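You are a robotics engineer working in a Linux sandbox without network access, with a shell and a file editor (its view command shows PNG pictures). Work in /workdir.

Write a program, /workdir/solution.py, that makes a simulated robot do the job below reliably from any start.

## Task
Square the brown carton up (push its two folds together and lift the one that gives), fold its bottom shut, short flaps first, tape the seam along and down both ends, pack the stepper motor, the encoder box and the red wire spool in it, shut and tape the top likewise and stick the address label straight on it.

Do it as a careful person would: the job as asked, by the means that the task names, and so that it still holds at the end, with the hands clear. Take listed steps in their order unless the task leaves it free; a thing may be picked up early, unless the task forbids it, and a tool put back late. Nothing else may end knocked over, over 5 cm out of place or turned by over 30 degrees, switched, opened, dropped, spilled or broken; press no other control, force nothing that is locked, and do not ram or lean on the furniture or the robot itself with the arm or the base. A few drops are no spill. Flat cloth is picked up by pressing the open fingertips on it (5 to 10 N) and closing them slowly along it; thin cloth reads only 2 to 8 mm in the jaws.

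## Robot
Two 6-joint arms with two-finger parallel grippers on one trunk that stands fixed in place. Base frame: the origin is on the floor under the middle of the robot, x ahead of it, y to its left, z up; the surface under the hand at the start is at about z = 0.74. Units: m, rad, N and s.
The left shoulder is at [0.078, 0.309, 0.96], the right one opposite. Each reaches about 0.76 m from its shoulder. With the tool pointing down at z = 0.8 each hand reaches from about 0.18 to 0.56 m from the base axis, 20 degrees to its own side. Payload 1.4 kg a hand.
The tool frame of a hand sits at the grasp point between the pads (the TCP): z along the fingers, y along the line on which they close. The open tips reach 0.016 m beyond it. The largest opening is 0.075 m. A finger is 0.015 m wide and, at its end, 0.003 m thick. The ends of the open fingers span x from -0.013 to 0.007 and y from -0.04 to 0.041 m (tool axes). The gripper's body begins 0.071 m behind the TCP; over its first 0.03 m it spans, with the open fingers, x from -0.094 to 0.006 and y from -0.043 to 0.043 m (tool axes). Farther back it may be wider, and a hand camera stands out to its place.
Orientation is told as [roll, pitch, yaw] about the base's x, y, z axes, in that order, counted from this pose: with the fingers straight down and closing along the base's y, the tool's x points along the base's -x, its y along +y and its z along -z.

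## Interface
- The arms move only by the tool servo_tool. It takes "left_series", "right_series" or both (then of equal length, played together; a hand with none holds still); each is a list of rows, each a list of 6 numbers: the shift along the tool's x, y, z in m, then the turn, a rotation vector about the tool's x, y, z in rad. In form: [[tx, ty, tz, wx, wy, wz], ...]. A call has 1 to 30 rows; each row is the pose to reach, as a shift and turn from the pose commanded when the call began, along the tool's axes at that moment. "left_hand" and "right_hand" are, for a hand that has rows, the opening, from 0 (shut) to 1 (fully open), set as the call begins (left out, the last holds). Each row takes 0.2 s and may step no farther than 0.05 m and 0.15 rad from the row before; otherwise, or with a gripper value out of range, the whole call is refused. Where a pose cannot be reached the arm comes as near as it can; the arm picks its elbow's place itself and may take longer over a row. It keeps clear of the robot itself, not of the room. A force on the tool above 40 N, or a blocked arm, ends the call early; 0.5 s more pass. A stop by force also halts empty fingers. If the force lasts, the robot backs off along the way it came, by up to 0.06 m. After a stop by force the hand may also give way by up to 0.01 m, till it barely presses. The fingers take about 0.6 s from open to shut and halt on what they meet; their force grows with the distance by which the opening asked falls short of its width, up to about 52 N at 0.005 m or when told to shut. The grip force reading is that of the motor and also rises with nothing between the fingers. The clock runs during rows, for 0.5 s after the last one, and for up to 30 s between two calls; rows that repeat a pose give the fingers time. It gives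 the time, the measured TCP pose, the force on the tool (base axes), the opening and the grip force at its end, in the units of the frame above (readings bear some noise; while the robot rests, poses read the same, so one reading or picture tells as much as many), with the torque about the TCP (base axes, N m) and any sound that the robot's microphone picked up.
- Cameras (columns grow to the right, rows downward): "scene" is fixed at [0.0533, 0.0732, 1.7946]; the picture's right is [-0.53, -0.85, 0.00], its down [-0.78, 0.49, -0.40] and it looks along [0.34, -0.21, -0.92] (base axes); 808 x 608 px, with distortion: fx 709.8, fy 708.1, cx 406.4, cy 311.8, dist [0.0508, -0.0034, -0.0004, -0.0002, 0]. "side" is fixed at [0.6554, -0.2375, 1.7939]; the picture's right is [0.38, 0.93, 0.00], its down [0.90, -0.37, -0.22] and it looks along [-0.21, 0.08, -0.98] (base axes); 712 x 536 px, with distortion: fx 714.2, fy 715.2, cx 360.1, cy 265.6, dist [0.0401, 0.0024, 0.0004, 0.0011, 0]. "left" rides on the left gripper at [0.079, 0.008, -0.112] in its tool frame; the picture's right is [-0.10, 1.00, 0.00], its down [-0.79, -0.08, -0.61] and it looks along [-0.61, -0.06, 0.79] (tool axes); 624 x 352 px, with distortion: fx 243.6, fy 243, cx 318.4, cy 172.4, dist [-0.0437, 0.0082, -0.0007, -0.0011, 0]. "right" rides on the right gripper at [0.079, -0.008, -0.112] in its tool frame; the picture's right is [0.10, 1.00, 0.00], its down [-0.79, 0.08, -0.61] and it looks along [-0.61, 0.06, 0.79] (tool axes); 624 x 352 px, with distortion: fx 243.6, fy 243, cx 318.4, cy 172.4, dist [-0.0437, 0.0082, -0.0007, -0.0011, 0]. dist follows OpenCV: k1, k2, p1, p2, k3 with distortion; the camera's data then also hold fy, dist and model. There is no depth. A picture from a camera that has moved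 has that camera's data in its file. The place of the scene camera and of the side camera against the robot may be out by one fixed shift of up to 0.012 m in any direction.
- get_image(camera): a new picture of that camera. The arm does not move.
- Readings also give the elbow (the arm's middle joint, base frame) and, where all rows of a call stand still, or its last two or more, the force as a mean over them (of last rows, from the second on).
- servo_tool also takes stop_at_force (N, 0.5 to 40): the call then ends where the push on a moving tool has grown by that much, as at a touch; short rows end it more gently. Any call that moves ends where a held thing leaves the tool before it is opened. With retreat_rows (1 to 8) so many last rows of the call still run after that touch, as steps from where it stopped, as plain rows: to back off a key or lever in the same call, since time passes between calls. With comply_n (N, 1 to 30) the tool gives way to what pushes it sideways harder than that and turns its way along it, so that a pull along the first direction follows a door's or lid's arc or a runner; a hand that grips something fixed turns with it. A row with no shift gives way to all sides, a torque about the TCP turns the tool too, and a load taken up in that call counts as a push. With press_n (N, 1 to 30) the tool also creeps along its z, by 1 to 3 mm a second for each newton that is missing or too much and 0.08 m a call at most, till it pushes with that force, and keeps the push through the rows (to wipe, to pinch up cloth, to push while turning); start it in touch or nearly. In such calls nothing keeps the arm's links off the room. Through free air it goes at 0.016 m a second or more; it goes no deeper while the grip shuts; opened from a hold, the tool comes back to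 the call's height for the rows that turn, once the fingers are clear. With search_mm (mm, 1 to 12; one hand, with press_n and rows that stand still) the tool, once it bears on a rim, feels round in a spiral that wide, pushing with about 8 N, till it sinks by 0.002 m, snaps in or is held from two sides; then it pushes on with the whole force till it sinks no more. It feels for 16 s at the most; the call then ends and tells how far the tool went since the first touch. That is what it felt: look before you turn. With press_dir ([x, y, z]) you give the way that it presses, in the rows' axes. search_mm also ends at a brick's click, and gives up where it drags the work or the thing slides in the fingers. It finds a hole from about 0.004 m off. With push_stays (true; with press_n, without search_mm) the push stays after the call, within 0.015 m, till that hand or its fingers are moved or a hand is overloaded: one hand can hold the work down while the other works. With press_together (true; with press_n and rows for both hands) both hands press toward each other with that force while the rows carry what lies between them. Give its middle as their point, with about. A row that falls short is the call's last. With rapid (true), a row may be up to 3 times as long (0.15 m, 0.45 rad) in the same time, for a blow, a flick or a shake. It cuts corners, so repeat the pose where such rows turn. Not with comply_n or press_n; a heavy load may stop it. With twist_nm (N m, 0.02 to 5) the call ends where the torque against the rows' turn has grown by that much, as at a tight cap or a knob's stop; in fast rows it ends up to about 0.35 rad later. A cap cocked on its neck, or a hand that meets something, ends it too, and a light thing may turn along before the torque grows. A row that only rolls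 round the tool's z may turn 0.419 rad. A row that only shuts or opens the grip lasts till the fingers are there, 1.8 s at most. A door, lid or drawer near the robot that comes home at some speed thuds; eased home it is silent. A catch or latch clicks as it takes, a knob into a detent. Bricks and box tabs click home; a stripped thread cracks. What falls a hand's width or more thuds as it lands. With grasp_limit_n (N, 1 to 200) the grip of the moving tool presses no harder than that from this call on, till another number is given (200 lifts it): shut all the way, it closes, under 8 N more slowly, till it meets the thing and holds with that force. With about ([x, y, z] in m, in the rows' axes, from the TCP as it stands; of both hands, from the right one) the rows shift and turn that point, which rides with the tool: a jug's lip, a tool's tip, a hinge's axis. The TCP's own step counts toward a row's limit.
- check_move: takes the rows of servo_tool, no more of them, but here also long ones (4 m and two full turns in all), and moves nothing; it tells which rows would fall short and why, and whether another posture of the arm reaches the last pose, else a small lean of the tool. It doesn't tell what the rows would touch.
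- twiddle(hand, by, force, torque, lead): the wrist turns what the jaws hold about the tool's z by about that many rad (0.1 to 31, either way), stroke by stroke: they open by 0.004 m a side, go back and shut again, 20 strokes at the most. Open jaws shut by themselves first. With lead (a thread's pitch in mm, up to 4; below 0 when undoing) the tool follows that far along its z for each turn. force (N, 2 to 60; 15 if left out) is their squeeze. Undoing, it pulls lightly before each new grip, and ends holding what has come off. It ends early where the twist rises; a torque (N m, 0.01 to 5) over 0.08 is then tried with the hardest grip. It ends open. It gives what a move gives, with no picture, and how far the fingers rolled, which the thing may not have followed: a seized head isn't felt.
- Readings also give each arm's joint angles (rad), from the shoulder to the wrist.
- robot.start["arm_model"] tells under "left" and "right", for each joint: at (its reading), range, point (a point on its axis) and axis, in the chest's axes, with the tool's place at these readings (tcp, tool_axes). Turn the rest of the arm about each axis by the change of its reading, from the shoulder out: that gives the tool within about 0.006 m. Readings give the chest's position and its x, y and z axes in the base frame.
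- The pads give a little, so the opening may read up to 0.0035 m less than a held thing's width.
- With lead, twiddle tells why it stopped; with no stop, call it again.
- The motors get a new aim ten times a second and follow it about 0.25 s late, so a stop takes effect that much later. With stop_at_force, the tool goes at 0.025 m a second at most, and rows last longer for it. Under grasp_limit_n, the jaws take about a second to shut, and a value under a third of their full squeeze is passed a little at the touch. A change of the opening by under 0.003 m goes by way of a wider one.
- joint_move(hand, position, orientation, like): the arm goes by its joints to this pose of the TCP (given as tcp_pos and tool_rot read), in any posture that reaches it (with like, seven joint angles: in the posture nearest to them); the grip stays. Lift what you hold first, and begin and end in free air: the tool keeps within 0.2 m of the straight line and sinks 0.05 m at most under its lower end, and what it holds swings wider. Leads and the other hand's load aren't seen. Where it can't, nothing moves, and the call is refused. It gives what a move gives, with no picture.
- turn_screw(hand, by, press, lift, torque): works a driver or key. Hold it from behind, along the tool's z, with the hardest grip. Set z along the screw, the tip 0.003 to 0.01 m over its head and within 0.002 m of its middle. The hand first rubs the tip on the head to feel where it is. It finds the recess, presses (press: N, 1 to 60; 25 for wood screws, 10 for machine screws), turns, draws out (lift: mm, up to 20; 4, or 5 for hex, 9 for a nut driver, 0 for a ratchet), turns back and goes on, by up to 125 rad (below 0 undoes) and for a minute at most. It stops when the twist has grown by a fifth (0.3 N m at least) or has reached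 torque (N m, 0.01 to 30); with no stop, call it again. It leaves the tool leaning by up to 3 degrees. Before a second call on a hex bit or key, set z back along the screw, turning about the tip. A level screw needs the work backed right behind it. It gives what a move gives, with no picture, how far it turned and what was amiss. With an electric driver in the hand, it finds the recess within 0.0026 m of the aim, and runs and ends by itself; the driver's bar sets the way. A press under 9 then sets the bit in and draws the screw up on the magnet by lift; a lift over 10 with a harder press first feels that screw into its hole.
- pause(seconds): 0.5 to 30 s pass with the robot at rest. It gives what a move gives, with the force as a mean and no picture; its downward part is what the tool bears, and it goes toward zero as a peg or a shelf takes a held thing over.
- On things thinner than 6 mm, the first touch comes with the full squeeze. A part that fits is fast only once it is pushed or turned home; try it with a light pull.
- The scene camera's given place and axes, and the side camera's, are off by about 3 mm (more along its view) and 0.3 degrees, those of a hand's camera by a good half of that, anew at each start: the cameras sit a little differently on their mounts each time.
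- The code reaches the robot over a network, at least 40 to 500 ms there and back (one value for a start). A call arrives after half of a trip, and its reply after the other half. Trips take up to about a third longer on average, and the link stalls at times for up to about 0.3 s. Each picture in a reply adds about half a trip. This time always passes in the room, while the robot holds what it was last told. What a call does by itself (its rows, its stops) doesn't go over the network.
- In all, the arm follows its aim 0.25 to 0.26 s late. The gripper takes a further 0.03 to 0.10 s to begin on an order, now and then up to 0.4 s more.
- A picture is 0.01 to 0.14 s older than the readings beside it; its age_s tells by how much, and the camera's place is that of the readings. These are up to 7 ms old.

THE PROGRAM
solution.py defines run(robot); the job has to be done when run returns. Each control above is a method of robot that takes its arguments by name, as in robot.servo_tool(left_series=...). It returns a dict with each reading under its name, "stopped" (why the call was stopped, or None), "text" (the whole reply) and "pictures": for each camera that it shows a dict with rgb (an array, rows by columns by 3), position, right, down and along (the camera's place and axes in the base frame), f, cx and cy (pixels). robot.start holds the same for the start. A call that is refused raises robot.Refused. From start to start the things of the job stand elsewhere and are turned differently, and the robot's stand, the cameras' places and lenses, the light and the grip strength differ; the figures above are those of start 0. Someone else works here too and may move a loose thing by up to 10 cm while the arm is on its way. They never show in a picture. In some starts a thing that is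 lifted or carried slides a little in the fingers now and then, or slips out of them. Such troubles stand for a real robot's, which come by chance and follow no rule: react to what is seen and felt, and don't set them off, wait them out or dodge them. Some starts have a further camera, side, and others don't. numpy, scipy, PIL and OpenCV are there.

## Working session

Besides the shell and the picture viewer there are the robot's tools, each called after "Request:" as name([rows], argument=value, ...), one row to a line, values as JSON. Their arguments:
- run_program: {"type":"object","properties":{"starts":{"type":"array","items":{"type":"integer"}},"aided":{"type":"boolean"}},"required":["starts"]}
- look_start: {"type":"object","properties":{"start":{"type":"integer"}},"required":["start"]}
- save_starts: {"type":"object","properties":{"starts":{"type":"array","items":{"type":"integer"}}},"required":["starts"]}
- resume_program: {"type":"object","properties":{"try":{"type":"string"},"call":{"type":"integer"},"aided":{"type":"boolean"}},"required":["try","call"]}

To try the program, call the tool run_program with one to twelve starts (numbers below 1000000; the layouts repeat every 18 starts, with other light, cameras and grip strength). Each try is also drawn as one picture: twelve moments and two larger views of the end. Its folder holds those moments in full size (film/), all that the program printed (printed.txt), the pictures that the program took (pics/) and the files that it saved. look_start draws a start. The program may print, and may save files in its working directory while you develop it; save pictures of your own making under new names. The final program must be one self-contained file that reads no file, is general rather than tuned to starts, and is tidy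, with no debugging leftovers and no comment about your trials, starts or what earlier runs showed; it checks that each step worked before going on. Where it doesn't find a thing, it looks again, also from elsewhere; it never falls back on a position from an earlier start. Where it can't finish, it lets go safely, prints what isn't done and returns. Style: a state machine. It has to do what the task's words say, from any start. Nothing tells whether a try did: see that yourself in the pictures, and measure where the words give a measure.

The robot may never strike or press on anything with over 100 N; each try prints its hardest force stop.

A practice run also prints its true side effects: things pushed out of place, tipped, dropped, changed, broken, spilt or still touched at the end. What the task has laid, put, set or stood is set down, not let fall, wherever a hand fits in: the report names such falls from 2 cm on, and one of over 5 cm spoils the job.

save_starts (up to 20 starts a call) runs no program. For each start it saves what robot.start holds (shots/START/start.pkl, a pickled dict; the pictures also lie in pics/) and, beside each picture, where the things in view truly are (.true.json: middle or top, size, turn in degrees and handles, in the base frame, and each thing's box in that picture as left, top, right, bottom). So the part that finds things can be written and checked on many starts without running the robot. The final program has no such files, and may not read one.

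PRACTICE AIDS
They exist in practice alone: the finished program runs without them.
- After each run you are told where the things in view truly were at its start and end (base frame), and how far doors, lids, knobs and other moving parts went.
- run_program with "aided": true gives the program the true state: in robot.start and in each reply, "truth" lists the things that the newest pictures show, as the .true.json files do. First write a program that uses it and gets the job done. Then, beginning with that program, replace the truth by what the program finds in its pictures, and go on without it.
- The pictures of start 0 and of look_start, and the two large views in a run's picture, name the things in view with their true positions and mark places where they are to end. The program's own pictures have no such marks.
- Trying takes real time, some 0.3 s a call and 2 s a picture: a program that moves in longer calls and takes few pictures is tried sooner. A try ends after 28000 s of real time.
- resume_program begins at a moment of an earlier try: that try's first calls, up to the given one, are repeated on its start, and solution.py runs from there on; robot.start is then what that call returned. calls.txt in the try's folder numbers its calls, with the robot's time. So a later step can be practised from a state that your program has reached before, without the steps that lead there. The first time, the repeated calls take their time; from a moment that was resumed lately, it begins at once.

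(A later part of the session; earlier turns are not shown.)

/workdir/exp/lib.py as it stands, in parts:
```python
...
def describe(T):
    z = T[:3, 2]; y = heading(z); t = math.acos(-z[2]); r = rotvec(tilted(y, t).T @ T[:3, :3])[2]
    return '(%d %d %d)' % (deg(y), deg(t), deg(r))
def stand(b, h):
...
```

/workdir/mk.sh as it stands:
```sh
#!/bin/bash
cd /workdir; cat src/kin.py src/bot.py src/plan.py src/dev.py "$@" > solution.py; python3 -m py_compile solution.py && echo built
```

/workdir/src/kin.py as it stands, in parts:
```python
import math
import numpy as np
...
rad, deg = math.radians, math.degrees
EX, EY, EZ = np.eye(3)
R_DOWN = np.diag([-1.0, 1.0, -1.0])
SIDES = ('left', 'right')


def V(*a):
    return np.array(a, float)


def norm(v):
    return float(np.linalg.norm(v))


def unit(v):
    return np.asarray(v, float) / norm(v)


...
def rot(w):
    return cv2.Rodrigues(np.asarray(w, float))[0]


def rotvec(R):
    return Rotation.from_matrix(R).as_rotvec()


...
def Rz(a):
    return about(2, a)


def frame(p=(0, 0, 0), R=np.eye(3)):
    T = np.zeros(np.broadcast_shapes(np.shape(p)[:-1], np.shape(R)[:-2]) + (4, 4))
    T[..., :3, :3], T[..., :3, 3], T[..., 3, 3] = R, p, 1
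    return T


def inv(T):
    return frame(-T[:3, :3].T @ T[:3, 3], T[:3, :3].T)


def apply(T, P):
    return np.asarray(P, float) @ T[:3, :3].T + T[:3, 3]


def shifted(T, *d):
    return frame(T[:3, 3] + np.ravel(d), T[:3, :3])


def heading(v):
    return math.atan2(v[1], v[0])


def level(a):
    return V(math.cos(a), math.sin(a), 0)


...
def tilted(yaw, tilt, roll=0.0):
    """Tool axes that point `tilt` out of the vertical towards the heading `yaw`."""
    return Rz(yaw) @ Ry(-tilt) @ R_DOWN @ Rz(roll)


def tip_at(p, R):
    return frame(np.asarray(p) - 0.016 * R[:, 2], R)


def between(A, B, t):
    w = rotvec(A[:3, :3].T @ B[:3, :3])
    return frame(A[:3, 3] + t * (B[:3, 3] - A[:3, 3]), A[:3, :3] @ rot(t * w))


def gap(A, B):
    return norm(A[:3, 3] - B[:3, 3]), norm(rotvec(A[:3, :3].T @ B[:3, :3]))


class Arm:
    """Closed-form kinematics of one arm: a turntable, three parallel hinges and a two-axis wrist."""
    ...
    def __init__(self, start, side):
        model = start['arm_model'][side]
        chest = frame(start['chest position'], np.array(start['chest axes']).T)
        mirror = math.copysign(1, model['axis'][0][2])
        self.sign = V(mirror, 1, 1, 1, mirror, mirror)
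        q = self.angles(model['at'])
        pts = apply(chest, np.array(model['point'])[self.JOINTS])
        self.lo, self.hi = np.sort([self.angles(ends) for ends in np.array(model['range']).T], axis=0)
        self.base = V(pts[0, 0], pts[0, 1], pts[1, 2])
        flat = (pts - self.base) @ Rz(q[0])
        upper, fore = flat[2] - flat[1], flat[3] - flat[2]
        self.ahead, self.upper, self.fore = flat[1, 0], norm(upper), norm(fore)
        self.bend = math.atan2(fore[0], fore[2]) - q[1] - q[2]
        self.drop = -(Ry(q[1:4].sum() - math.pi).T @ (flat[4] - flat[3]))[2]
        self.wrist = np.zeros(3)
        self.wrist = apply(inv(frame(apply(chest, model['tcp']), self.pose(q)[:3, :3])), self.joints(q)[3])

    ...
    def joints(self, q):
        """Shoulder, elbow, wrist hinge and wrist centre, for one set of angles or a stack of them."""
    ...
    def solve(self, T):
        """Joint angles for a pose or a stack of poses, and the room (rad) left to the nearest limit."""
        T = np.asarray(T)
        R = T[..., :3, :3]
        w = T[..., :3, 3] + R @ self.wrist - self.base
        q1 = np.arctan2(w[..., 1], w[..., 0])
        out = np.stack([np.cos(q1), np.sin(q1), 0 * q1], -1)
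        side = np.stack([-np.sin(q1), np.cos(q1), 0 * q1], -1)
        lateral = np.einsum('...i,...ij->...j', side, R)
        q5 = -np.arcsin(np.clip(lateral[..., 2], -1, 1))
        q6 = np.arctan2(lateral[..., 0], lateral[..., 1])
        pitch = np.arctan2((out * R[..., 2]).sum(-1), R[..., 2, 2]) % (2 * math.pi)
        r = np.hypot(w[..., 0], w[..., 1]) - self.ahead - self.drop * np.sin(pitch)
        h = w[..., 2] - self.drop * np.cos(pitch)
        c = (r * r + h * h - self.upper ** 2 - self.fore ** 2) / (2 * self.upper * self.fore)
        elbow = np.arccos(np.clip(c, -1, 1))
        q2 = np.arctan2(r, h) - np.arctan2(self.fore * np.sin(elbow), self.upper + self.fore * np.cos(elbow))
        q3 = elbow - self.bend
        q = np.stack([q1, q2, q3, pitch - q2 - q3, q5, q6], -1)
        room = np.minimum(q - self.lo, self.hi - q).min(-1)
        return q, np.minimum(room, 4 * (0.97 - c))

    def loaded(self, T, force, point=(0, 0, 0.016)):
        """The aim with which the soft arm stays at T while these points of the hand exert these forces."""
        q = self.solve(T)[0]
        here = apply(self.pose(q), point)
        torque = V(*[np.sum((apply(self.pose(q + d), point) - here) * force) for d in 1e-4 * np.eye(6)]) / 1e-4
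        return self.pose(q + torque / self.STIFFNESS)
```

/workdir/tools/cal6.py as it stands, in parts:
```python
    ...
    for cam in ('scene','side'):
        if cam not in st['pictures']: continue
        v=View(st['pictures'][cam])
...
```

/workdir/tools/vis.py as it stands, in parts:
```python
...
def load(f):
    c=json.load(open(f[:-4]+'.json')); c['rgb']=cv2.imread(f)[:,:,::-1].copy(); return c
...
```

View /workdir/v/a.png

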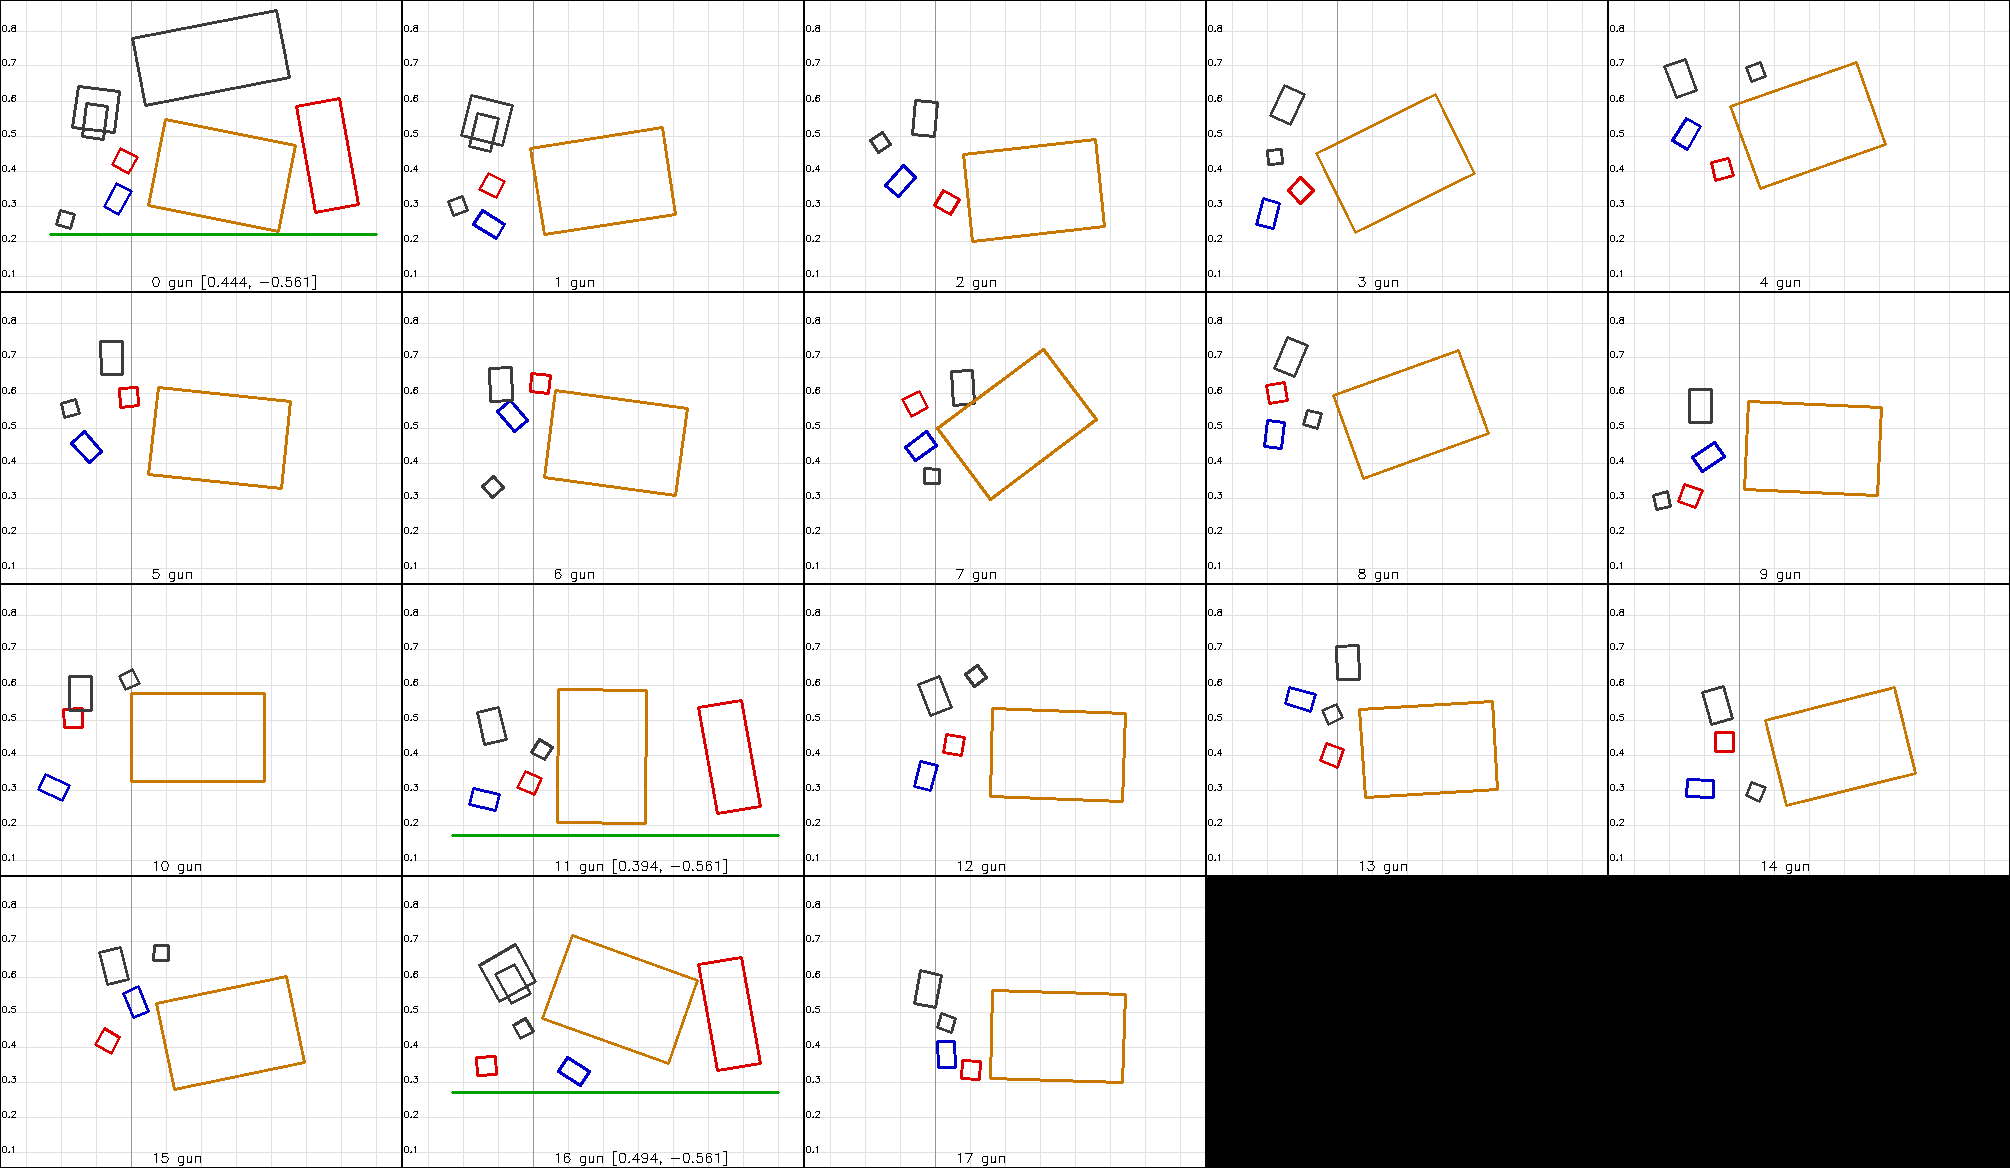

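```bash
cd /workdir; mkdir -p old; cp -r src old/src1; cp -r tools old/tools1
python3 - <<'E'
s=open('src/kin.py').read()
s=s.replace("""        self.base = V(""","""        self.hi[2] = min(self.hi[2], rad(156))
        self.base = V(""")
s=s.replace("elbow = np.arccos(np.clip(c, -1, 1))","elbow = np.arccos(np.clip(c, -1, 0.98))")
s=s.replace('''    def loaded(self''','''    def within(self, q):
        return np.clip(q, self.lo + 0.03, self.hi - 0.03)

    def loaded(self''')
s=s.replace('''def tip_at(p, R):
    return frame(np.asarray(p) - 0.016 * R[:, 2], R)
''','''def tip_at(p, R):
    return frame(np.asarray(p) - 0.016 * R[..., 2], R)


def on_table(x, y, yaw=0.0, lift=0.0):
    return frame([x, y, TABLE + lift], Rz(yaw))
''')
s=s.replace("SIDES = ('left', 'right')","SIDES = ('left', 'right')\nOTHER = {'left': 'right', 'right': 'left'}\nOUT = {'left': 1, 'right': -1}\nTABLE = 0.74\nOPEN = 0.075")
s=s.replace('''def shifted(T, *d):
    return frame(T[:3, 3] + np.ravel(d), T[:3, :3])''','''def shifted(T, *d):
    return frame(T[..., :3, 3] + np.ravel(d), T[..., :3, :3])''')
open('src/kin.py','w').write(s)
E
cat > src/bot.py <<'E'


class Trouble(Exception):
    """A step did not come off."""


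class Bot:
    """Absolute, true poses on top of the relative servo_tool rows: readings and aims are corrected by the joints' offsets."""

    def __init__(self, robot):
        self.robot, self.now = robot, robot.start
        self.arm = {s: Arm(robot.start, s) for s in SIDES}
        self.offset = {s: np.zeros(6) for s in SIDES}
        self.sent = {s: self.reading(s) for s in SIDES}
        self.heard = ''

    def reading(self, side):
        R = Rotation.from_euler('xyz', self.now[side + '_tool_rot']).as_matrix() @ R_DOWN
        return frame(self.now[side + '_tcp_pos'], R)

    def read_angles(self, side):
        return self.arm[side].angles(self.now[side + '_joint angles'])

    def angles(self, side):
        return self.read_angles(side) + self.offset[side]

    def pose(self, side):
        return self.arm[side].pose(self.angles(side))

    def aim(self, side):
        return self.arm[side].pose(self.arm[side].solve(self.sent[side])[0] + self.offset[side])

    def lag(self, side):
        return self.aim(side)[:3, 3] - self.pose(side)[:3, 3]

    def opening(self, side):
        return self.now[side + '_finger_gap']

    def play(self, paths, grips=None, rest=0, **options):
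        """Runs through the joint angles, one set a row; a hand whose path is shorter waits at its end."""
        count = max(len(p) for p in paths.values()) + rest
        rows = {}
        for side, path in paths.items():
            poses = list(self.arm[side].pose(self.arm[side].within(np.array(path) - self.offset[side])))
            rows[side] = poses + poses[-1:] * (count - len(poses))
        for k in range(0, count, 30):
            args = dict(options)
            for side, poses in rows.items():
                steps = [inv(self.sent[side]) @ T for T in poses[k:k + 30]]
                args[side + '_series'] = [[float(x) for x in (*D[:3, 3], *rotvec(D[:3, :3]))] for D in steps]
                if grips and side in grips:
                    args[side + '_hand'] = float(np.clip(grips[side] / OPEN, 0, 1))
            try:
                self.now = self.robot.servo_tool(**args)
            except self.robot.Refused as why:
                raise Trouble('a move was refused: %s' % why)
            self.heard += ''.join(line for line in self.now['text'].split('\n') if line.startswith('heard'))
            if self.now['stopped'] or 'out of reach' in self.now['text']:
                self.sent.update({s: self.reading(s) for s in (SIDES if self.now['stopped'] else rows)})
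                raise Trouble('a move ended early: %s' % (self.now['stopped'] or 'out of reach'))
            self.sent.update({s: poses[k:k + 30][-1] for s, poses in rows.items()})

    def move(self, ways, speed=0.15, **options):
        """Straight lines through the way points; two hands pass theirs at the same time."""
        ways = {s: [w] if np.ndim(w) == 2 else list(w) for s, w in ways.items()}
        rows = {s: [self.aim(s)] for s in ways}
        step, turn = 0.2 * speed, min(0.13, 0.9 * speed)
        for k in range(max(len(w) for w in ways.values())):
            legs = {s: (rows[s][-1], w[min(k, len(w) - 1)]) for s, w in ways.items()}
            count = max(max(d / step, a / turn) for d, a in (gap(*leg) for leg in legs.values()))
            count = max(1, math.ceil(count - 1e-6))
            for s, (A, B) in legs.items():
                rows[s] += [between(A, B, (i + 1) / count) for i in range(count)]
        self.play({s: self.arm[s].solve(np.array(r[1:]))[0] for s, r in rows.items()}, **options)

    def swing(self, ways, speed=0.22, **options):
        """Evenly in the joints through the given sets of angles."""
        paths = {}
        for side, stops in ways.items():
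            arm = self.arm[side]
            stops = [arm.solve(self.aim(side))[0]] + list(stops)
            fine = np.concatenate([np.linspace(a, b, 2 + int(80 * np.abs(b - a).max()))[1:] for a, b in zip(stops, stops[1:])])
            last, paths[side] = self.aim(side), []
            for q, following in zip(fine, arm.pose(fine[1:])):
                d, a = gap(last, following)
                if d > 0.2 * speed or a > 0.135:
                    last = arm.pose(q)
                    paths[side].append(q)
            paths[side].append(fine[-1])
        self.play(paths, **options)

    def grip(self, grips, rows=4, **options):
        self.move({s: self.aim(s) for s in grips}, grips=grips, rest=rows - 1, **options)

    def settle(self, goals, speed=0.1):
        """Takes up what the soft arms lack of these poses."""
        self.move({s: shifted(self.aim(s), T[:3, 3] - self.pose(s)[:3, 3]) for s, T in goals.items()}, speed)
E
cat > src/plan.py <<'E'


# The hand as balls in the tool frame: x, y, z, radius, and the share of the opening by which the ball moves along y.
FINGER = [(-.004, .013, .003), (.004, .013, .003), (.003, -.002, .004), (-.016, -.002, .004), (0, -.022, .007),
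          (-.03, -.02, .006), (-.004, -.045, .011), (-.03, -.045, .011), (-.06, -.045, .008), (-.085, -.052, .008)]
HAND = np.array([(x, s * r, z, r, s / 2) for x, z, r in FINGER for s in (-1, 1)]
                + [(x, y, -.071, .014, 0) for x in (-.083, -.045, -.005) for y in (-.032, 0, .032)]
                + [(-.044, 0, z, .032, 0) for z in (-.1, -.135, -.166)]
                + [(.025, 0, -.085, .008, 0), (.052, 0, -.1, .008, 0), (.085, 0, -.117, .022, 0)])
LINK_RADII = V(.036, .036, .04, .035, .035, .035, .04)
NO_LOAD = np.zeros((0, 4))


def box(T, *half):
    return inv(T), V(*half)


TRUNK = [box(frame([0, 0, .8]), .125, .42, .07), box(frame([-.02, 0, 1.3]), .06, .06, .6)]
TABLE_TOP = box(frame([.6, -.2, TABLE - .05]), .5, 1, .05)


def distances(points, boxes):
    """From each point to the nearest obstacle: a box, or a set of balls."""
    least = np.full(points.shape[:-1], 1.0)
    for where, size in boxes:
        if len(size) == 3:
            d = np.abs(apply(where, points)) - size
            least = np.minimum(least, np.linalg.norm(np.maximum(d, 0), axis=-1) + np.minimum(d.max(-1), 0))
        else:
            least = np.minimum(least, (cdist(points.reshape(-1, 3), where) - size).min(1).reshape(least.shape))
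    return least


def orientations(yaws, tilts, rolls):
    return np.array([tilted(rad(y), rad(t), rad(r)) for y in yaws for t in tilts for r in rolls])


ANY_WAY = orientations(range(-180, 180, 15), range(10, 81, 10), range(-180, 180, 20))


class Limb:
    """An arm with its hand at some opening and what that carries, as balls."""

    def __init__(self, arm, opening=0.0, load=NO_LOAD):
        self.arm = arm
        self.local = np.r_[HAND[:, :3] + np.outer(HAND[:, 4] * opening, EY), load[:, :3]]
        self.radii = np.r_[HAND[:, 3], load[:, 3], LINK_RADII]
        # The farther a ball lies from the fingertips, the more room it should keep.
        self.room = np.full(len(self.radii), 0.02)
        self.room[:len(HAND)] = np.clip(0.25 * np.hypot(HAND[:, 0], HAND[:, 2] - .016) - 0.002, 0.003, 0.02)
        self.tips = np.r_[HAND[:, 2] > -.01, [True] * len(load), [False] * len(LINK_RADII)]

    def balls(self, q):
        poses, (_, _, hinge, wrist) = self.arm.pose(q), self.arm.joints(q)
        hand = np.einsum('nij,mj->nmi', poses[:, :3, :3], self.local) + poses[:, None, :3, 3]
        out = np.stack([np.cos(q[:, 0]), np.sin(q[:, 0]), 0 * q[:, 0]], -1)
        motor, fore = (out * np.sin(a)[:, None] + EZ * np.cos(a)[:, None] for a in (q[:, 1:4].sum(1) - math.pi / 2, q[:, 1] + q[:, 2]))
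        links = [wrist + .03 * motor, wrist + .06 * motor] + [hinge - d * fore for d in (0, .06, .12, .18, .24)]
        return np.concatenate([hand, np.stack(links, 1)], 1)

    def body(self, q):
        """The arm in this posture as an obstacle."""
        return self.balls(q[None])[0], self.radii

    def clearance(self, q, boxes):
        return distances(self.balls(q), boxes) - self.radii

    def rate(self, poses, boxes, touching=True):
        """Joint angles and a mark for each pose: 1 is ample room in the joints and round the hand, 0 is none."""
        q, room = self.arm.solve(np.reshape(poses, (-1, 4, 4)))
        mark = np.minimum(room / 0.3, 1)
        ok = mark > -0.5
        if ok.any() and boxes:
            free = self.clearance(q[ok], boxes) / self.room
            mark[ok] = np.minimum(mark[ok], free[:, ~self.tips if touching else slice(None)].min(1))
        return q, mark

    def chain(self, stations, keep=250):
        """One pose from each station (poses, boxes), so that all are well marked and the joints move little."""
        cost, chains, before = V(0), [[]], None
        for poses, boxes in stations:
            q, mark = self.rate(poses, boxes)
            own = 3 * (1 - mark) ** 2
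            top = np.argsort(own, kind='stable')[:max(keep, np.sum(mark > 0.6))]
            total = cost[:, None] + (np.zeros(len(top)) if before is None else ((before[:, None] - q[top]) ** 2).sum(-1))
            chains = [chains[j] + [(poses[i], mark[i])] for i, j in zip(top, total.argmin(0))]
            cost, before = total.min(0) + own[top], q[top]
        chain = chains[int(cost.argmin())]
        return [T for T, _ in chain], min(m for _, m in chain)

    def route(self, start, goal, boxes):
        """Sets of joint angles that lead from start to goal well clear of the obstacles."""
        ends = np.minimum(self.clearance(np.array([start, goal]), boxes), 0.03)

        def cost(a, b):
            a, b = np.broadcast_arrays(a, b)
            q = a[..., None, :] + np.linspace(0, 1, 12)[:, None] * (b - a)[..., None, :]
            q = q.reshape(-1, 6)
            away = [np.linalg.norm((q - end) * [.5, .5, .4, .2, .2, .1], axis=1)[:, None] for end in (start, goal)]
            need = np.minimum(np.minimum(ends[0] + 0.15 * away[0], ends[1] + 0.15 * away[1]), 0.03)
            lack = np.maximum(need - self.clearance(q, boxes), 0).max(1).reshape(a.shape[:-1] + (-1,)).max(-1)
            return np.linalg.norm((b - a) * [2, 2, 1.5, 1, 1, 1], axis=-1) + 1e4 * lack ** 2, lack

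        def near(q):
            T = self.arm.pose(q)
            steps = [h * EZ - b * T[:3, 2] - r * level(q[0]) for h, b, r in (
                (.06, 0, 0), (.13, 0, 0), (.2, 0, .04), (0, .06, 0), (.06, .08, 0), (.06, 0, .08), (.13, 0, .1), (.25, .05, .1))]
            steps += [V(0, y, h) for y in (-.1, .1) for h in (.03, .14)]
            return np.r_[[q], self.arm.within(self.arm.solve(np.array([shifted(T, d) for d in steps]))[0])]
        if cost(start, goal)[1] < 0.004:
            return [goal]
        first, last = near(start), near(goal)
        for attempt in range(3):
            legs = cost(start, first[:, None]), cost(first[:, None], last), cost(last[None], goal)
            total, lack = sum(c for c, _ in legs), np.maximum(np.maximum(legs[0][1], legs[1][1]), legs[2][1])
            i, j = np.unravel_index(total.argmin(), total.shape)
            if lack[i, j] < 0.012 + 0.006 * attempt:
                return [first[i], last[j], goal]
            shake = np.random.default_rng(attempt).normal(0, 0.35, (2, 16, 6))
            first, last = (np.r_[[q], self.arm.within(q + d)] for q, d in zip((first[i], last[j]), shake))
        raise Trouble('no free way for the arm')
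E
cat > src/see.py <<'E'


def solid(T, *half):
    """Points along the edges of a box."""
    half = V(*half)
    points = []
    for k in range(3):
        along = np.linspace(-1, 1, 2 + int(half[k] / 0.02))
        points += [np.roll([t, a, b], k) for t in along for a in (-1, 1) for b in (-1, 1)]
    return apply(T, np.array(points) * half)


def drum(T, radius, half):
    """Points on the rims of a cylinder that stands along z."""
    a = np.linspace(0, 2 * math.pi, 25)[1:]
    return apply(T, [(radius * math.cos(t), radius * math.sin(t), z) for t in a for z in (-half, half)])


def own_hand(opening):
    """Fingers and body of the hand in its tool frame."""
    blade = [(.008, .017, .004), (-.009, .017, .004), (-.046, -.027, .014), (-.096, -.047, .024), (-.096, -.06, .024), (.008, -.06, .024)]
    fingers = [np.array([(x, s * (opening / 2 + y), z) for x, z, thick in blade for y in (-.001, thick)]) for s in (-1, 1)]
    return fingers + [solid(frame([-.044, 0, -.069]), .052, .058, .014)]


def sample(image, uv):
    uv = np.asarray(uv, np.float32)
    return cv2.remap(image, uv[..., 0], uv[..., 1], cv2.INTER_LINEAR, borderMode=cv2.BORDER_REPLICATE)


class View:
    """A picture without its distortion, and what the robot itself hides in it."""

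    def __init__(self, camera, picture, angles=None):
        self.camera, self.angles = camera, angles
        self.K = np.array([[picture['f'], 0, picture['cx']], [0, picture.get('fy', picture['f']), picture['cy']], [0, 0, 1]])
        dist = np.array(picture.get('dist', np.zeros(5)), float)
        self.rgb = cv2.undistort(picture['rgb'], self.K, dist)
        self.hidden = (cv2.undistort(np.full(self.rgb.shape[:2], 255, np.uint8), self.K, dist) < 250).astype(np.float32)
        self.hidden[[0, -1]] = self.hidden[:, [0, -1]] = 1
        self.pose = self.told = frame(picture['position'], np.array([picture['right'], picture['down'], picture['along']]).T)
        log = np.log(cv2.GaussianBlur(self.rgb.astype(np.float32), (0, 0), 0.6) + 4)
        self.colour = np.dstack([log[..., 0] - log[..., 1], log[..., 1] - log[..., 2], log.mean(2)])

    def project(self, points):
        p = apply(inv(self.pose), points)
        return (p / np.maximum(p[..., 2:], 0.005)) @ self.K[:2].T, p[..., 2]

    def pull(self, points, normals):
        """By how many pixels along its normal each point's image moves for a metre of the point's own motion."""
        p = apply(inv(self.pose), points)
        g = normals * self.K.diagonal()[:2] / p[:, 2:]
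        return np.c_[g, -(g * p[:, :2]).sum(1) / p[:, 2]] @ self.pose[:3, :3].T

    def hull(self, points):
        """The points of a convex part that make its outline, by number, and their pixels."""
        uv, depth = self.project(points)
        ahead = np.flatnonzero(depth > 0.015)
        if len(ahead) < 3:
            return ahead[:0], uv[:0]
        order = ahead[cv2.convexHull(uv[ahead].astype(np.float32), returnPoints=False)[:, 0]]
        return order, uv[order]

    def mask(self, parts):
        mask = np.zeros(self.hidden.shape, np.uint8)
        for uv in (self.hull(part)[1] for part in parts):
            if len(uv):
                cv2.fillConvexPoly(mask, np.round(16 * uv).astype(np.int32), 1, shift=4)
        return mask

    def hide(self, parts, margin=3):
        self.hidden = np.maximum(self.hidden, cv2.dilate(self.mask(parts), np.ones((2 * margin + 1,) * 2)))

    def hide_balls(self, centres, radii):
        for (u, v), depth, radius in zip(*self.project(centres), radii):
            if depth > 2 * radius and abs(u) + abs(v) < 3000:
                cv2.circle(self.hidden, (int(u), int(v)), int(self.K[0, 0] * (radius + 0.018) / depth), 1, -1)

    def outline(self, parts, spacing=5):
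        """Places on the outline of the parts: as blends (i, j, t) of their points, with pixels and outward normals."""
        mask, found, first = self.mask(parts).astype(np.float32), [], 0
        for part in parts:
            order, uv = self.hull(part)
            if len(uv) >= 3:
                side = np.roll(uv, -1, 0) - uv
                length = np.maximum(np.linalg.norm(side, axis=1), 1e-6)
                ends = np.cumsum(length)
                along = np.arange(spacing / 2, ends[-1], spacing)
                k = np.searchsorted(ends, along)
                t = 1 - (ends[k] - along) / length[k]
                i, j = order[k], np.roll(order, -1)[k]
                depth = self.project(part)[1]
                blend = t * depth[i] / (t * depth[i] + (1 - t) * depth[j])
                found.append(np.c_[first + i, first + j, blend, uv[k] + t[:, None] * side[k], side[k, ::-1] * [1, -1] / length[k, None]])
            first += len(part)
        found = np.concatenate(found + [np.zeros((0, 7))])
        if len(found):
            beyond = (found[:, 3:5] + 2.5 * found[:, 5:])[None]
            found = found[(sample(mask, beyond)[0] < 0.3) & (sample(self.hidden, found[None, :, 3:5])[0] == 0)]
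        return found

    def borders(self, places, likeness, reach):
        """How far outwards from each place the thing really ends, and how plainly (0 to 1)."""
        width = max(3, reach // 4)
        steps = np.arange(-reach - width, reach + width + 1)
        uv = places[:, None, 3:5] + steps[:, None] * places[:, None, 5:]
        like, hidden = sample(likeness, uv), sample(self.hidden, uv)
        slope = np.arange(-width, width + 1)
        kernel = (-np.sign(slope) * (width + 1 - abs(slope))).astype(np.float32)[None]
        step = cv2.filter2D(like, -1, kernel / kernel.clip(0).sum())[:, width:-width]
        step *= cv2.blur(hidden, (2 * width + 1, 1))[:, width:-width] < 0.01
        offsets = steps[width:-width]
        best = (step * (1 - 0.4 * (offsets / reach) ** 2)).argmax(1).clip(1, 2 * reach - 1)
        before, peak, after = (step[np.arange(len(step)), best + k] for k in (-1, 0, 1))
        fine = np.clip(0.5 * (after - before) / np.maximum(2 * peak - before - after, 1e-3), -1, 1)
        return offsets[best] + fine, np.clip(2.5 * (peak - 0.2), 0, 1)


class Eyes:
    """The cameras, and what has been learnt of their errors: offsets of the joints and of the mounts, twelve numbers a camera."""
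    CAMERAS = ('left', 'right', 'scene', 'side')
    ON_HAND = np.r_[np.radians([1.2, .6, .7, 2.2, 1.4, 1.4]), [.002] * 3, [.0035] * 3]
    FIXED = np.r_[[1e-4] * 6, [.008] * 3, [.005] * 3]
    SLACK = {True: np.r_[[.0012] * 3, [.008] * 3], False: np.r_[[.0005] * 3, [.0005] * 3]}

    def __init__(self, bot):
        self.bot = bot
        self.fixed = [c for c in ('scene', 'side') if c in bot.robot.start['pictures']]
        self.errors = np.zeros(48)
        self.errors[[3, 15]] = rad(1.5)
        self.doubt = np.diag(np.r_[self.ON_HAND, self.ON_HAND, self.FIXED, self.FIXED] ** 2)
        self.mount = {}
        for side in SIDES:
            self.mount[side] = inv(bot.reading(side)) @ View(side, bot.robot.start['pictures'][side]).told
            bot.offset[side] = self.errors[self.slot(side)][:6]

    def slot(self, camera):
        return slice(12 * self.CAMERAS.index(camera), 12 * self.CAMERAS.index(camera) + 12)

    def shoot(self, camera):
        bot = self.bot
        bot.now = bot.robot.get_image(camera=camera)
        view = View(camera, bot.now['pictures'][camera], bot.read_angles(camera) if camera in SIDES else None)
        if camera in SIDES:
            view.hide([apply(bot.reading(camera), part) for part in own_hand(bot.opening(camera))])
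        else:
            view.hide([solid(inv(T), *half) for T, half in TRUNK[:1]])
        view.pose = self.place(view, self.errors[self.slot(camera)])
        for side in SIDES:
            if side != camera:
                arm, q = bot.arm[side], bot.angles(side)
                shoulder, elbow = arm.joints(q)[:2]
                view.hide_balls(*Limb(arm, bot.opening(side)).body(q))
                view.hide_balls(np.linspace(shoulder - .08 * EZ, elbow, 9), [.045] * 9)
        return view

    def place(self, view, errors, slack=np.zeros(6)):
        """Where the camera truly was, given its errors."""
        pose = view.told
        if view.angles is not None:
            arm = self.bot.arm[view.camera]
            pose = arm.pose(view.angles + errors[:6]) @ inv(arm.pose(view.angles)) @ pose
        pose = pose @ frame(errors[6:9], rot(errors[9:]))
        return frame(pose[:3, 3] + slack[:3], rot(slack[3:]) @ pose[:3, :3])

    def fit(self, views, shape, guess, spread, likeness, reaches=(24, 16, 10, 6, 4)):
        """The numbers, near their guess, with which the outlines of shape(numbers) lie on those in the views."""
        n = len(guess)
        prior = np.r_[guess, self.errors, np.zeros(6 * len(views))]
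        weight = np.diag(np.r_[spread, np.ones(48), np.concatenate([self.SLACK[v.camera in SIDES] for v in views])] ** -2.0)
        weight[n:n + 48, n:n + 48] = np.linalg.inv(self.doubt)
        columns = [np.r_[np.arange(n, n + 48)[self.slot(v.camera)], n + 48 + 6 * k + np.arange(6)] for k, v in enumerate(views)]
        likes = [likeness(v) for v in views]
        x = prior.copy()
        for reach in reaches:
            parts = shape(x[:n])
            points = np.concatenate(parts)
            motion = np.stack([np.concatenate(shape(x[:n] + d)) - points for d in 1e-4 * np.eye(n)], -1) / 1e-4
            rows = []
            for view, own, like in zip(views, columns, likes):
                view.pose, *nudged = (self.place(view, e[:12], e[12:]) for e in x[own] + 1e-5 * np.eye(19, 18, -1))
                places = view.outline(parts)
                if len(places):
                    i, j, t = places[:, 0].astype(int), places[:, 1].astype(int), places[:, 2:3]
                    p = (1 - t) * points[i] + t * points[j]
                    pull = view.pull(p, places[:, 5:])
                    J = np.zeros((len(p), len(x)))
                    J[:, :n] = np.einsum('pi,pin->pn', pull, (1 - t[..., None]) * motion[i] + t[..., None] * motion[j])
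                    J[:, own] = np.stack([(pull * (apply(view.pose @ inv(T), p) - p)).sum(1) for T in nudged], 1) / 1e-5
                    rows.append((J, *view.borders(places, like, reach)))
            if not rows:
                return Fit(x[:n], 0.0, self.errors, self.doubt, V(*spread))
            J, offset, plain = (np.concatenate(column) for column in zip(*rows))
            change = np.zeros(len(x))
            for scale in np.geomspace(reach, max(0.7, reach / 6), 6):
                w = plain / (1 + ((J @ change - offset) / scale) ** 2) ** 2 / (3 * scale) ** 2
                information = (J.T * w) @ J + weight
                change = np.linalg.solve(information, (J.T * w) @ offset - weight @ (x - prior))
            x += change
        for view, own in zip(views, columns):
            view.pose = self.place(view, x[own][:12], x[own][12:])
        good = (np.abs(J @ change - offset) < 2) & (plain > 0.2)
        doubt = np.linalg.inv(information)
        return Fit(x[:n], good.sum() / max(len(good), 20), x[n:n + 48], doubt[n:n + 48, n:n + 48], np.sqrt(doubt.diagonal()[:n]))

    def learn(self, fit):
        self.errors, self.doubt = fit.errors, fit.doubt
        for side in SIDES:
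            self.bot.offset[side] = self.errors[self.slot(side)][:6]

    def vantage(self, side, target, Rs, distance):
        """Poses of the hand from which its camera sees the target in the free band above the fingers."""
        camera = self.mount[side]
        ahead = camera[:3, 3] + distance * camera[:3, :3] @ unit(V(0, -0.38, 1))
        return frame(target - Rs @ ahead, Rs)


Fit = namedtuple('Fit', 'numbers share errors doubt spread')


def like_card(view):
    """Cardboard is warmer than all that lies around it."""
    warmth = view.colour[..., 0] + view.colour[..., 1]
    return np.clip(warmth / 0.45, -0.5, 2.2) - 3 * np.clip(view.colour[..., 0] - view.colour[..., 1] - 0.15, 0, 0.3)
E
sed -i 's/^import math$/import math\nfrom collections import namedtuple/' src/kin.py
cat > tools/base.py <<'E'
import os,sys,glob,pickle,json,time
for f in ('kin','bot','plan','see'): exec(open('/workdir/src/%s.py'%f).read())
np.set_printoptions(precision=3,suppress=True,linewidth=220)
class Fake:
    Refused=KeyError
    def __init__(s,start): s.start=start
def shot(s): return pickle.load(open(f'/workdir/shots/{s}/start.pkl','rb'))
def describe(T):
    z = T[:3, 2]; y = heading(z); t = math.acos(-z[2]); r = rotvec(tilted(y, t).T @ T[:3, :3])[2]
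    return '(%d %d %d)' % (deg(y), deg(t), deg(r))
def draw(view,parts,col=(0,255,0),im=None,gain=None):
    if im is None:
        im=view.rgb[:,:,::-1].astype(np.float32); im=np.clip(im*(gain or 130/im.mean()),0,255); im[view.hidden>0]=im[view.hidden>0]*.7+[60,0,0]; im=im.astype(np.uint8).copy()
    if len(parts):
        for p in view.outline(parts,3): cv2.circle(im,(int(round(p[3])),int(round(p[4]))),0,col,-1)
    return im
def sheet(ims,cols,scale=1,name='/workdir/v/a.png'):
    h=max(i.shape[0] for i in ims); w=max(i.shape[1] for i in ims)
    ims=[cv2.copyMakeBorder(i,0,h-i.shape[0],0,w-i.shape[1],0) for i in ims]; ims+=[ims[0]*0]*(-len(ims)%cols)
    cv2.imwrite(name,cv2.resize(np.vstack([np.hstack(ims[i:i+cols]) for i in range(0,len(ims),cols)]),None,fx=scale,fy=scale,interpolation=cv2.INTER_AREA if scale<1 else cv2.INTER_CUBIC))
def label(im,t): return cv2.putText(im,str(t),(3,16),0,.6,(0,255,255),2)
E
python3 - <<'E'
exec(open('/workdir/tools/base.py').read())
b=Bot(Fake(shot(9))); e=Eyes(b)
for s in SIDES:
    print(gap(b.reading(s),b.arm[s].pose(b.read_angles(s))), e.mount[s][:3,3], np.degrees(b.arm[s].lo),np.degrees(b.arm[s].hi), deg(b.arm[s].bend))
fl=TRUNK+[box(frame([.5,-.2,.7]),1,1,.14),box(frame([.8,-.2,.9]),.26,.5,.11)]
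for s,t,d,o in [('left',(.33,.05),.46,(-25,0,0)),('left',(.56,.02),.52,(-25,15,0)),('left',(.45,-.1),.45,(-90,15,0)),('left',(.45,.1),.45,(-90,-5,0)),('right',(.33,-.4),.46,(0,0,0)),('right',(.56,-.35),.52,(0,15,0)),('right',(.45,-.55),.45,(-70,0,0)),('right',(.45,-.3),.45,(80,5,0)),('right',(.45,-.5),.45,(-70,0,0))]:
    T=e.vantage(s,V(*t,TABLE),tilted(*np.radians(o)),d); q,m=Limb(b.arm[s],OPEN).rate(T,fl,False); print(s,T[:3,3],np.degrees(q[0]).round(),m)
E
```

```text
(0.0003979225977196037, 0.0010383304524475255) [ 0.08   0.008 -0.112] [-173.  -88.    2.  -88.  -88. -118.] [148. 118. 156.  88.  88. 118.] -13.751575140286
(0.00022944055349057637, 0.0011304136335313442) [ 0.079 -0.008 -0.113] [-148.  -88.    2.  -88.  -88. -118.] [173. 118. 156.  88.  88. 118.] -13.749934320811981
left [0.283 0.077 1.068] [-43.  24.  54. 102.  -0. -18.] [-0.792]
left [0.41  0.097 1.094] [-30.  38.  25. 101.  -1.  -5.] [-1.301]
left [0.454 0.032 1.035] [-34.  49.  25.  97.  12.  55.] [-3.827]
left [0.454 0.123 1.062] [-31.  47.  25. 110.  -4.  59.] [-4.728]
right [ 0.275 -0.405  1.067] [-22.   5.  79.  96.  -0. -22.] [-0.452]
right [ 0.391 -0.357  1.093] [-10.  17.  58.  91.  -3.  -9.] [-0.162]
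right [ 0.428 -0.503  1.057] [-33.  47.  25. 108.  -0.  37.] [-4.011]
right [ 0.441 -0.379  1.052] [ -7.  33.  44. 103.  -5. -87.] [-0.865]
right [ 0.428 -0.453  1.057] [-27.  45.  25. 110.  -0.  43.] [-1.913]
```

```bash
cd /workdir; cat > src/dev.py <<'E'


import os, sys, time, pickle, glob, traceback
np.set_printoptions(precision=3, suppress=True, linewidth=220)
FROM = None
try: START = int(os.getcwd().split('start')[-1])
except ValueError: START = -1
class Rec:
    def __init__(self, robot):
        self.r = robot; self.start = robot.start; self.Refused = robot.Refused; self.n = 0; self.truth = {}; self.pics = []; self.saves = []; self.log = {}; self.bot = None
        self.take(robot.start)
    def take(self, r):
        self.fresh = {x['name'].replace('brown carton ', ''): x for x in r.get('truth') or []}
        self.truth.update(self.fresh)
    def __getattr__(self, k):
        f = getattr(self.r, k)
        def g(**kw):
            r = f(**kw); self.n += 1; self.take(r)
            self.log[self.n] = dict(now={a: v for a, v in r.items() if a not in ('pictures', 'truth')}, truth=dict(self.truth), fresh=list(self.fresh), offset={s: o.copy() for s, o in self.bot.offset.items()})
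            if k == 'get_image': self.pics.append((self.n, kw['camera'], getattr(self.bot, 'tag', '')))
            if r.get('stopped'): print('#%d STOPPED %s' % (self.n, r['stopped']))
            for line in r.get('text', '').split('\n'):
                if 'out of reach' in line or 'would meet' in line or ('heard' in line and 'rip' not in line): print('#%d NOTE %s' % (self.n, line[:160]))
            return r
        return g
    def save(self):
        pickle.dump(dict(log=self.log, start=self.start0, pics=self.pics, saves=self.saves), open('state.pkl', 'wb'))
def cs(b):
    T = b.robot.fresh; s = ''
    c = T.get('brown carton')
    if c: s += 'C%s y%d t%d ' % (c['centre'], c['yaw'], c['tilt'])
    for n in sorted(T):
        if 'now' in T[n] and (n == 'right wall' or 'wall' not in n) and (abs(T[n]['now']) > 2 or 'wall' in n): s += ''.join(w[0] for w in n.split())[:2] + ':%d ' % T[n]['now']
    return s
def show(b, tag='', sides=SIDES, truth=True):
    s = '#%d %s t=%.0f' % (b.robot.n, tag, b.now['t'])
    for side in sides:
        s += ' | %s %s lag%s F%s g%.0f' % (side[0], b.pose(side)[:3, 3], np.round(b.lag(side) * 1e3).astype(int), np.round(b.now[side + '_force']).astype(int), b.opening(side) * 1e3)
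    print(s + (' | ' + cs(b) if truth else ''))
def describe(T):
    z = T[:3, 2]; y = heading(z); t = math.acos(-z[2]); r = rotvec(tilted(y, t).T @ T[:3, :3])[2]
    return '(%d %d %d)' % (deg(y), deg(t), deg(r))
def true_flat(T):
    bw, lw = T['back wall'], T['left wall']; u = unit((np.array(bw['pivot']) - lw['pivot']) * [1, 1, 0]); C = np.array(bw['pivot']) - .19 * u
    return V(C[0], C[1], heading(-u))
def true_box(T):
    """carton frame: x right wall -> left wall, y front -> back, z bottom -> top"""
    f = np.array(T['brown carton']['centre']); B = np.array(T['right wall']['pivot']); z = -unit(T['right wall']['axis'])
    k = np.array(T['back wall']['centre'])
    x = unit(np.array(T['left wall']['pivot']) - T['back wall']['pivot']); x = unit(x - z * (z @ x))
    return frame((f + k) / 2, np.column_stack([x, np.cross(z, x), z]))
E
cat > exp/s1.py <<'E'
def run(robot):
    rec = Rec(robot); rec.start0 = {k: v for k, v in robot.start.items() if k != 'pictures'}
    b = Bot(rec); rec.bot = b; eyes = Eyes(b); t0 = time.time()
    try: main(b, eyes)
    finally: rec.save(); print('real %.0f s, sim %.0f' % (time.time() - t0, b.now['t']))
SAFE = TRUNK + [box(frame([.65, -.2, .7]), .5, 1, .125), box(frame([.85, -.25, .9]), .3, .35, .11)]
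def main(b, eyes):
    def obst(side): return SAFE + [Limb(b.arm[OTHER[side]], OPEN).body(b.angles(OTHER[side]))]
    def travel(side, q): b.swing({side: Limb(b.arm[side], OPEN).route(b.angles(side), q, obst(side))}, rest=1)
    def look(side, target, dist, way=None):
        P = np.concatenate([eyes.vantage(side, target, ANY_WAY, d) for d in dist])
        ray = target - (P @ eyes.mount[side])[:, :3, 3]; slope = np.arccos(-ray[:, 2] / np.linalg.norm(ray, axis=1))
        P, slope = P[slope < 1.1], slope[slope < 1.1]
        q, m = Limb(b.arm[side], OPEN).rate(P, obst(side), False)
        cost = 6 * (1 - m) ** 2 + 2 * slope ** 2 + (0.05 * ((q - b.angles(side)) ** 2).sum(1) if way is None else ((q[:, 3:] - np.radians(way)) ** 2).sum(1))
        i = cost.argmin(); print(side[0], describe(P[i]), np.degrees(q[i]).round(), '%.2f slope %d' % (m[i], deg(slope[i])))
        travel(side, q[i]); return eyes.shoot(side)
    park = {s: b.arm[s].solve(tip_at(V(.25, .48 * OUT[s], .98), tilted(rad(30) * OUT[s], rad(25))))[0] for s in SIDES}
    b.tag = 'survey'
    for t in ((.36, -.3), (.56, -.25), (.42, -.55)): look('right', V(*t, TABLE), (.42, .47))
    F = true_flat(b.robot.truth); C = V(F[0], F[1], TABLE)
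    b.tag = 'cal'
    for w in ((40, -45, 60), (10, 0, -90), (50, 35, 0)): look('right', C, (.28, .33), w)
    travel('right', park['right'])
    b.tag = 'fixed'
    for c in eyes.fixed: eyes.shoot(c)
    b.tag = 'survey'
    for t in ((.34, .05), (.58, .03)): look('left', V(*t, TABLE), (.42, .47))
    b.tag = 'cal'
    for w in ((40, 35, -60), (10, 0, 90), (50, -35, 0)): look('left', C, (.28, .33), w)
E
cat > mk.sh <<'E'
#!/bin/bash
cd /workdir; cat src/kin.py src/bot.py src/plan.py src/see.py src/dev.py "$@" > solution.py; python3 -m py_compile solution.py && echo built
E
./mk.sh exp/s1.py
cat > tools/sim.py <<'E'
# kinematic stand-in for the robot: checks that a script runs
exec(open('/workdir/solution.py').read())
import json
sys.path.insert(0,'/workdir/tools')
from lay import truth as _truth
class Sim:
    class Refused(Exception): pass
    def __init__(s,n):
        s.start=pickle.load(open(f'/workdir/shots/{n}/start.pkl','rb')); s.start['truth']=list(_truth(n).values()); s.now=dict(s.start); s.arm={k:Arm(s.start,k) for k in SIDES}
        s.T={k:frame(s.start[k+'_tcp_pos'],Rotation.from_euler('xyz',s.start[k+'_tool_rot']).as_matrix()@R_DOWN) for k in SIDES}
        s.K={k:inv(s.T[k])@View(k,s.start['pictures'][k]).told for k in SIDES}
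    def servo_tool(s,**a):
        s.now=dict(s.now); s.now['stopped']=None; s.now['text']=''
        for k in SIDES:
            if k+'_series' not in a: continue
            P=[s.T[k]]+[s.T[k]@frame(r[:3],rot(r[3:])) for r in a[k+'_series']]
            for A,B in zip(P,P[1:]):
                d,w=gap(A,B)
                if d>.05 or w>.15: raise s.Refused('step %.3f %.3f'%(d,w))
            s.T[k]=P[-1]; q=s.arm[k].solve(P[-1])[0]; j=np.zeros(7); j[Arm.JOINTS]=q*s.arm[k].sign+[0,0,0,0,math.pi/2,0]
            s.now.update({k+'_tcp_pos':P[-1][:3,3],k+'_tool_rot':Rotation.from_matrix(P[-1][:3,:3]@R_DOWN).as_euler('xyz'),k+'_joint angles':j}); n=len(P)-1
            if k+'_hand' in a: s.now[k+'_finger_gap']=a[k+'_hand']*.075
        s.now['t']+=.2*n+.8; return s.now
    def get_image(s,camera):
        p=dict(s.start['pictures'][camera])
        if camera in SIDES: K=s.T[camera]@s.K[camera]; p.update(position=K[:3,3],right=K[:3,0],down=K[:3,1],along=K[:3,2])
        return dict(s.now,pictures={camera:p})
if __name__=='__main__':
    for n in sys.argv[1:]:
        os.chdir('/tmp'); print('--- start',n); START=int(n); run(Sim(int(n)))
E
cat > tools/lay.py <<'E'
import json,glob,pickle,sys,numpy as np
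def truth(s):
    T={}
    for f in glob.glob(f'/workdir/shots/{s}/pics/*.true.json'):
        for t in json.load(open(f))['things']: T[t['name']]=t
    return T
E
python3 tools/sim.py 9 8
```

```text
built
--- start 9
r (29 19 140) [-26. -24. 119.  73. -16.  86.] 0.87 slope 14
r (45 29 160) [-18.  14.  93.  59. -26. 100.] 1.00 slope 16
r (14 29 -180) [-66.  12.  94.  68. -30. 101.] 1.00 slope 13
r (75 29 160) [-17.  27. 106.  48. -30.  68.] 1.00 slope 16
r (-14 19 -140) [ 31.   7. 125.  34.  14. -96.] 1.00 slope 11
r (-59 19 -100) [ 30.  35.  84.  62.  20. -10.] 1.00 slope 22
l (-75 19 -140) [-22.  -7. 107.  68.  16. -89.] 1.00 slope 14
l (-44 19 -119) [-21.  34.  56.  71.   8. -97.] 0.97 slope 19
l (-90 29 -119) [-38.  55.  47.  59.  23. -72.] 0.98 slope 27
l (-29 29 119) [-65.  50.  67.  38. -17.  88.] 1.00 slope 24
l (-29 29 39) [-63.  47.  56.  50. -16.  11.] 1.00 slope 43
real 3 s, sim 44
--- start 8
r (29 19 140) [-26. -24. 119.  73. -16.  86.] 0.87 slope 14
r (45 29 160) [-18.  14.  93.  59. -27. 100.] 1.00 slope 16
r (14 29 -180) [-66.  12.  94.  68. -30. 101.] 1.00 slope 13
r (59 29 160) [-14.  27.  94.  50. -29.  88.] 1.00 slope 16
r (-14 29 -140) [  28.   19.  118.   20.   20. -101.] 1.00 slope 18
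r (-45 29 -100) [ 33.  37.  75.  61.  29. -24.] 0.93 slope 29
l (0 19 160) [-64.  -0. 100.  71. -18.  98.] 0.97 slope 5
l (14 29 160) [-48.  37.  58.  70. -26. 101.] 1.00 slope 14
l (-45 29 -79) [-45.  52.  50.  47.   0. -80.] 0.96 slope 37
l (-29 40 119) [-58.  42.  80.  21. -18.  98.] 1.00 slope 32
l (-14 40 60) [-62.  60.  42.  48. -28.  21.] 1.00 slope 48
real 3 s, sim 50
```

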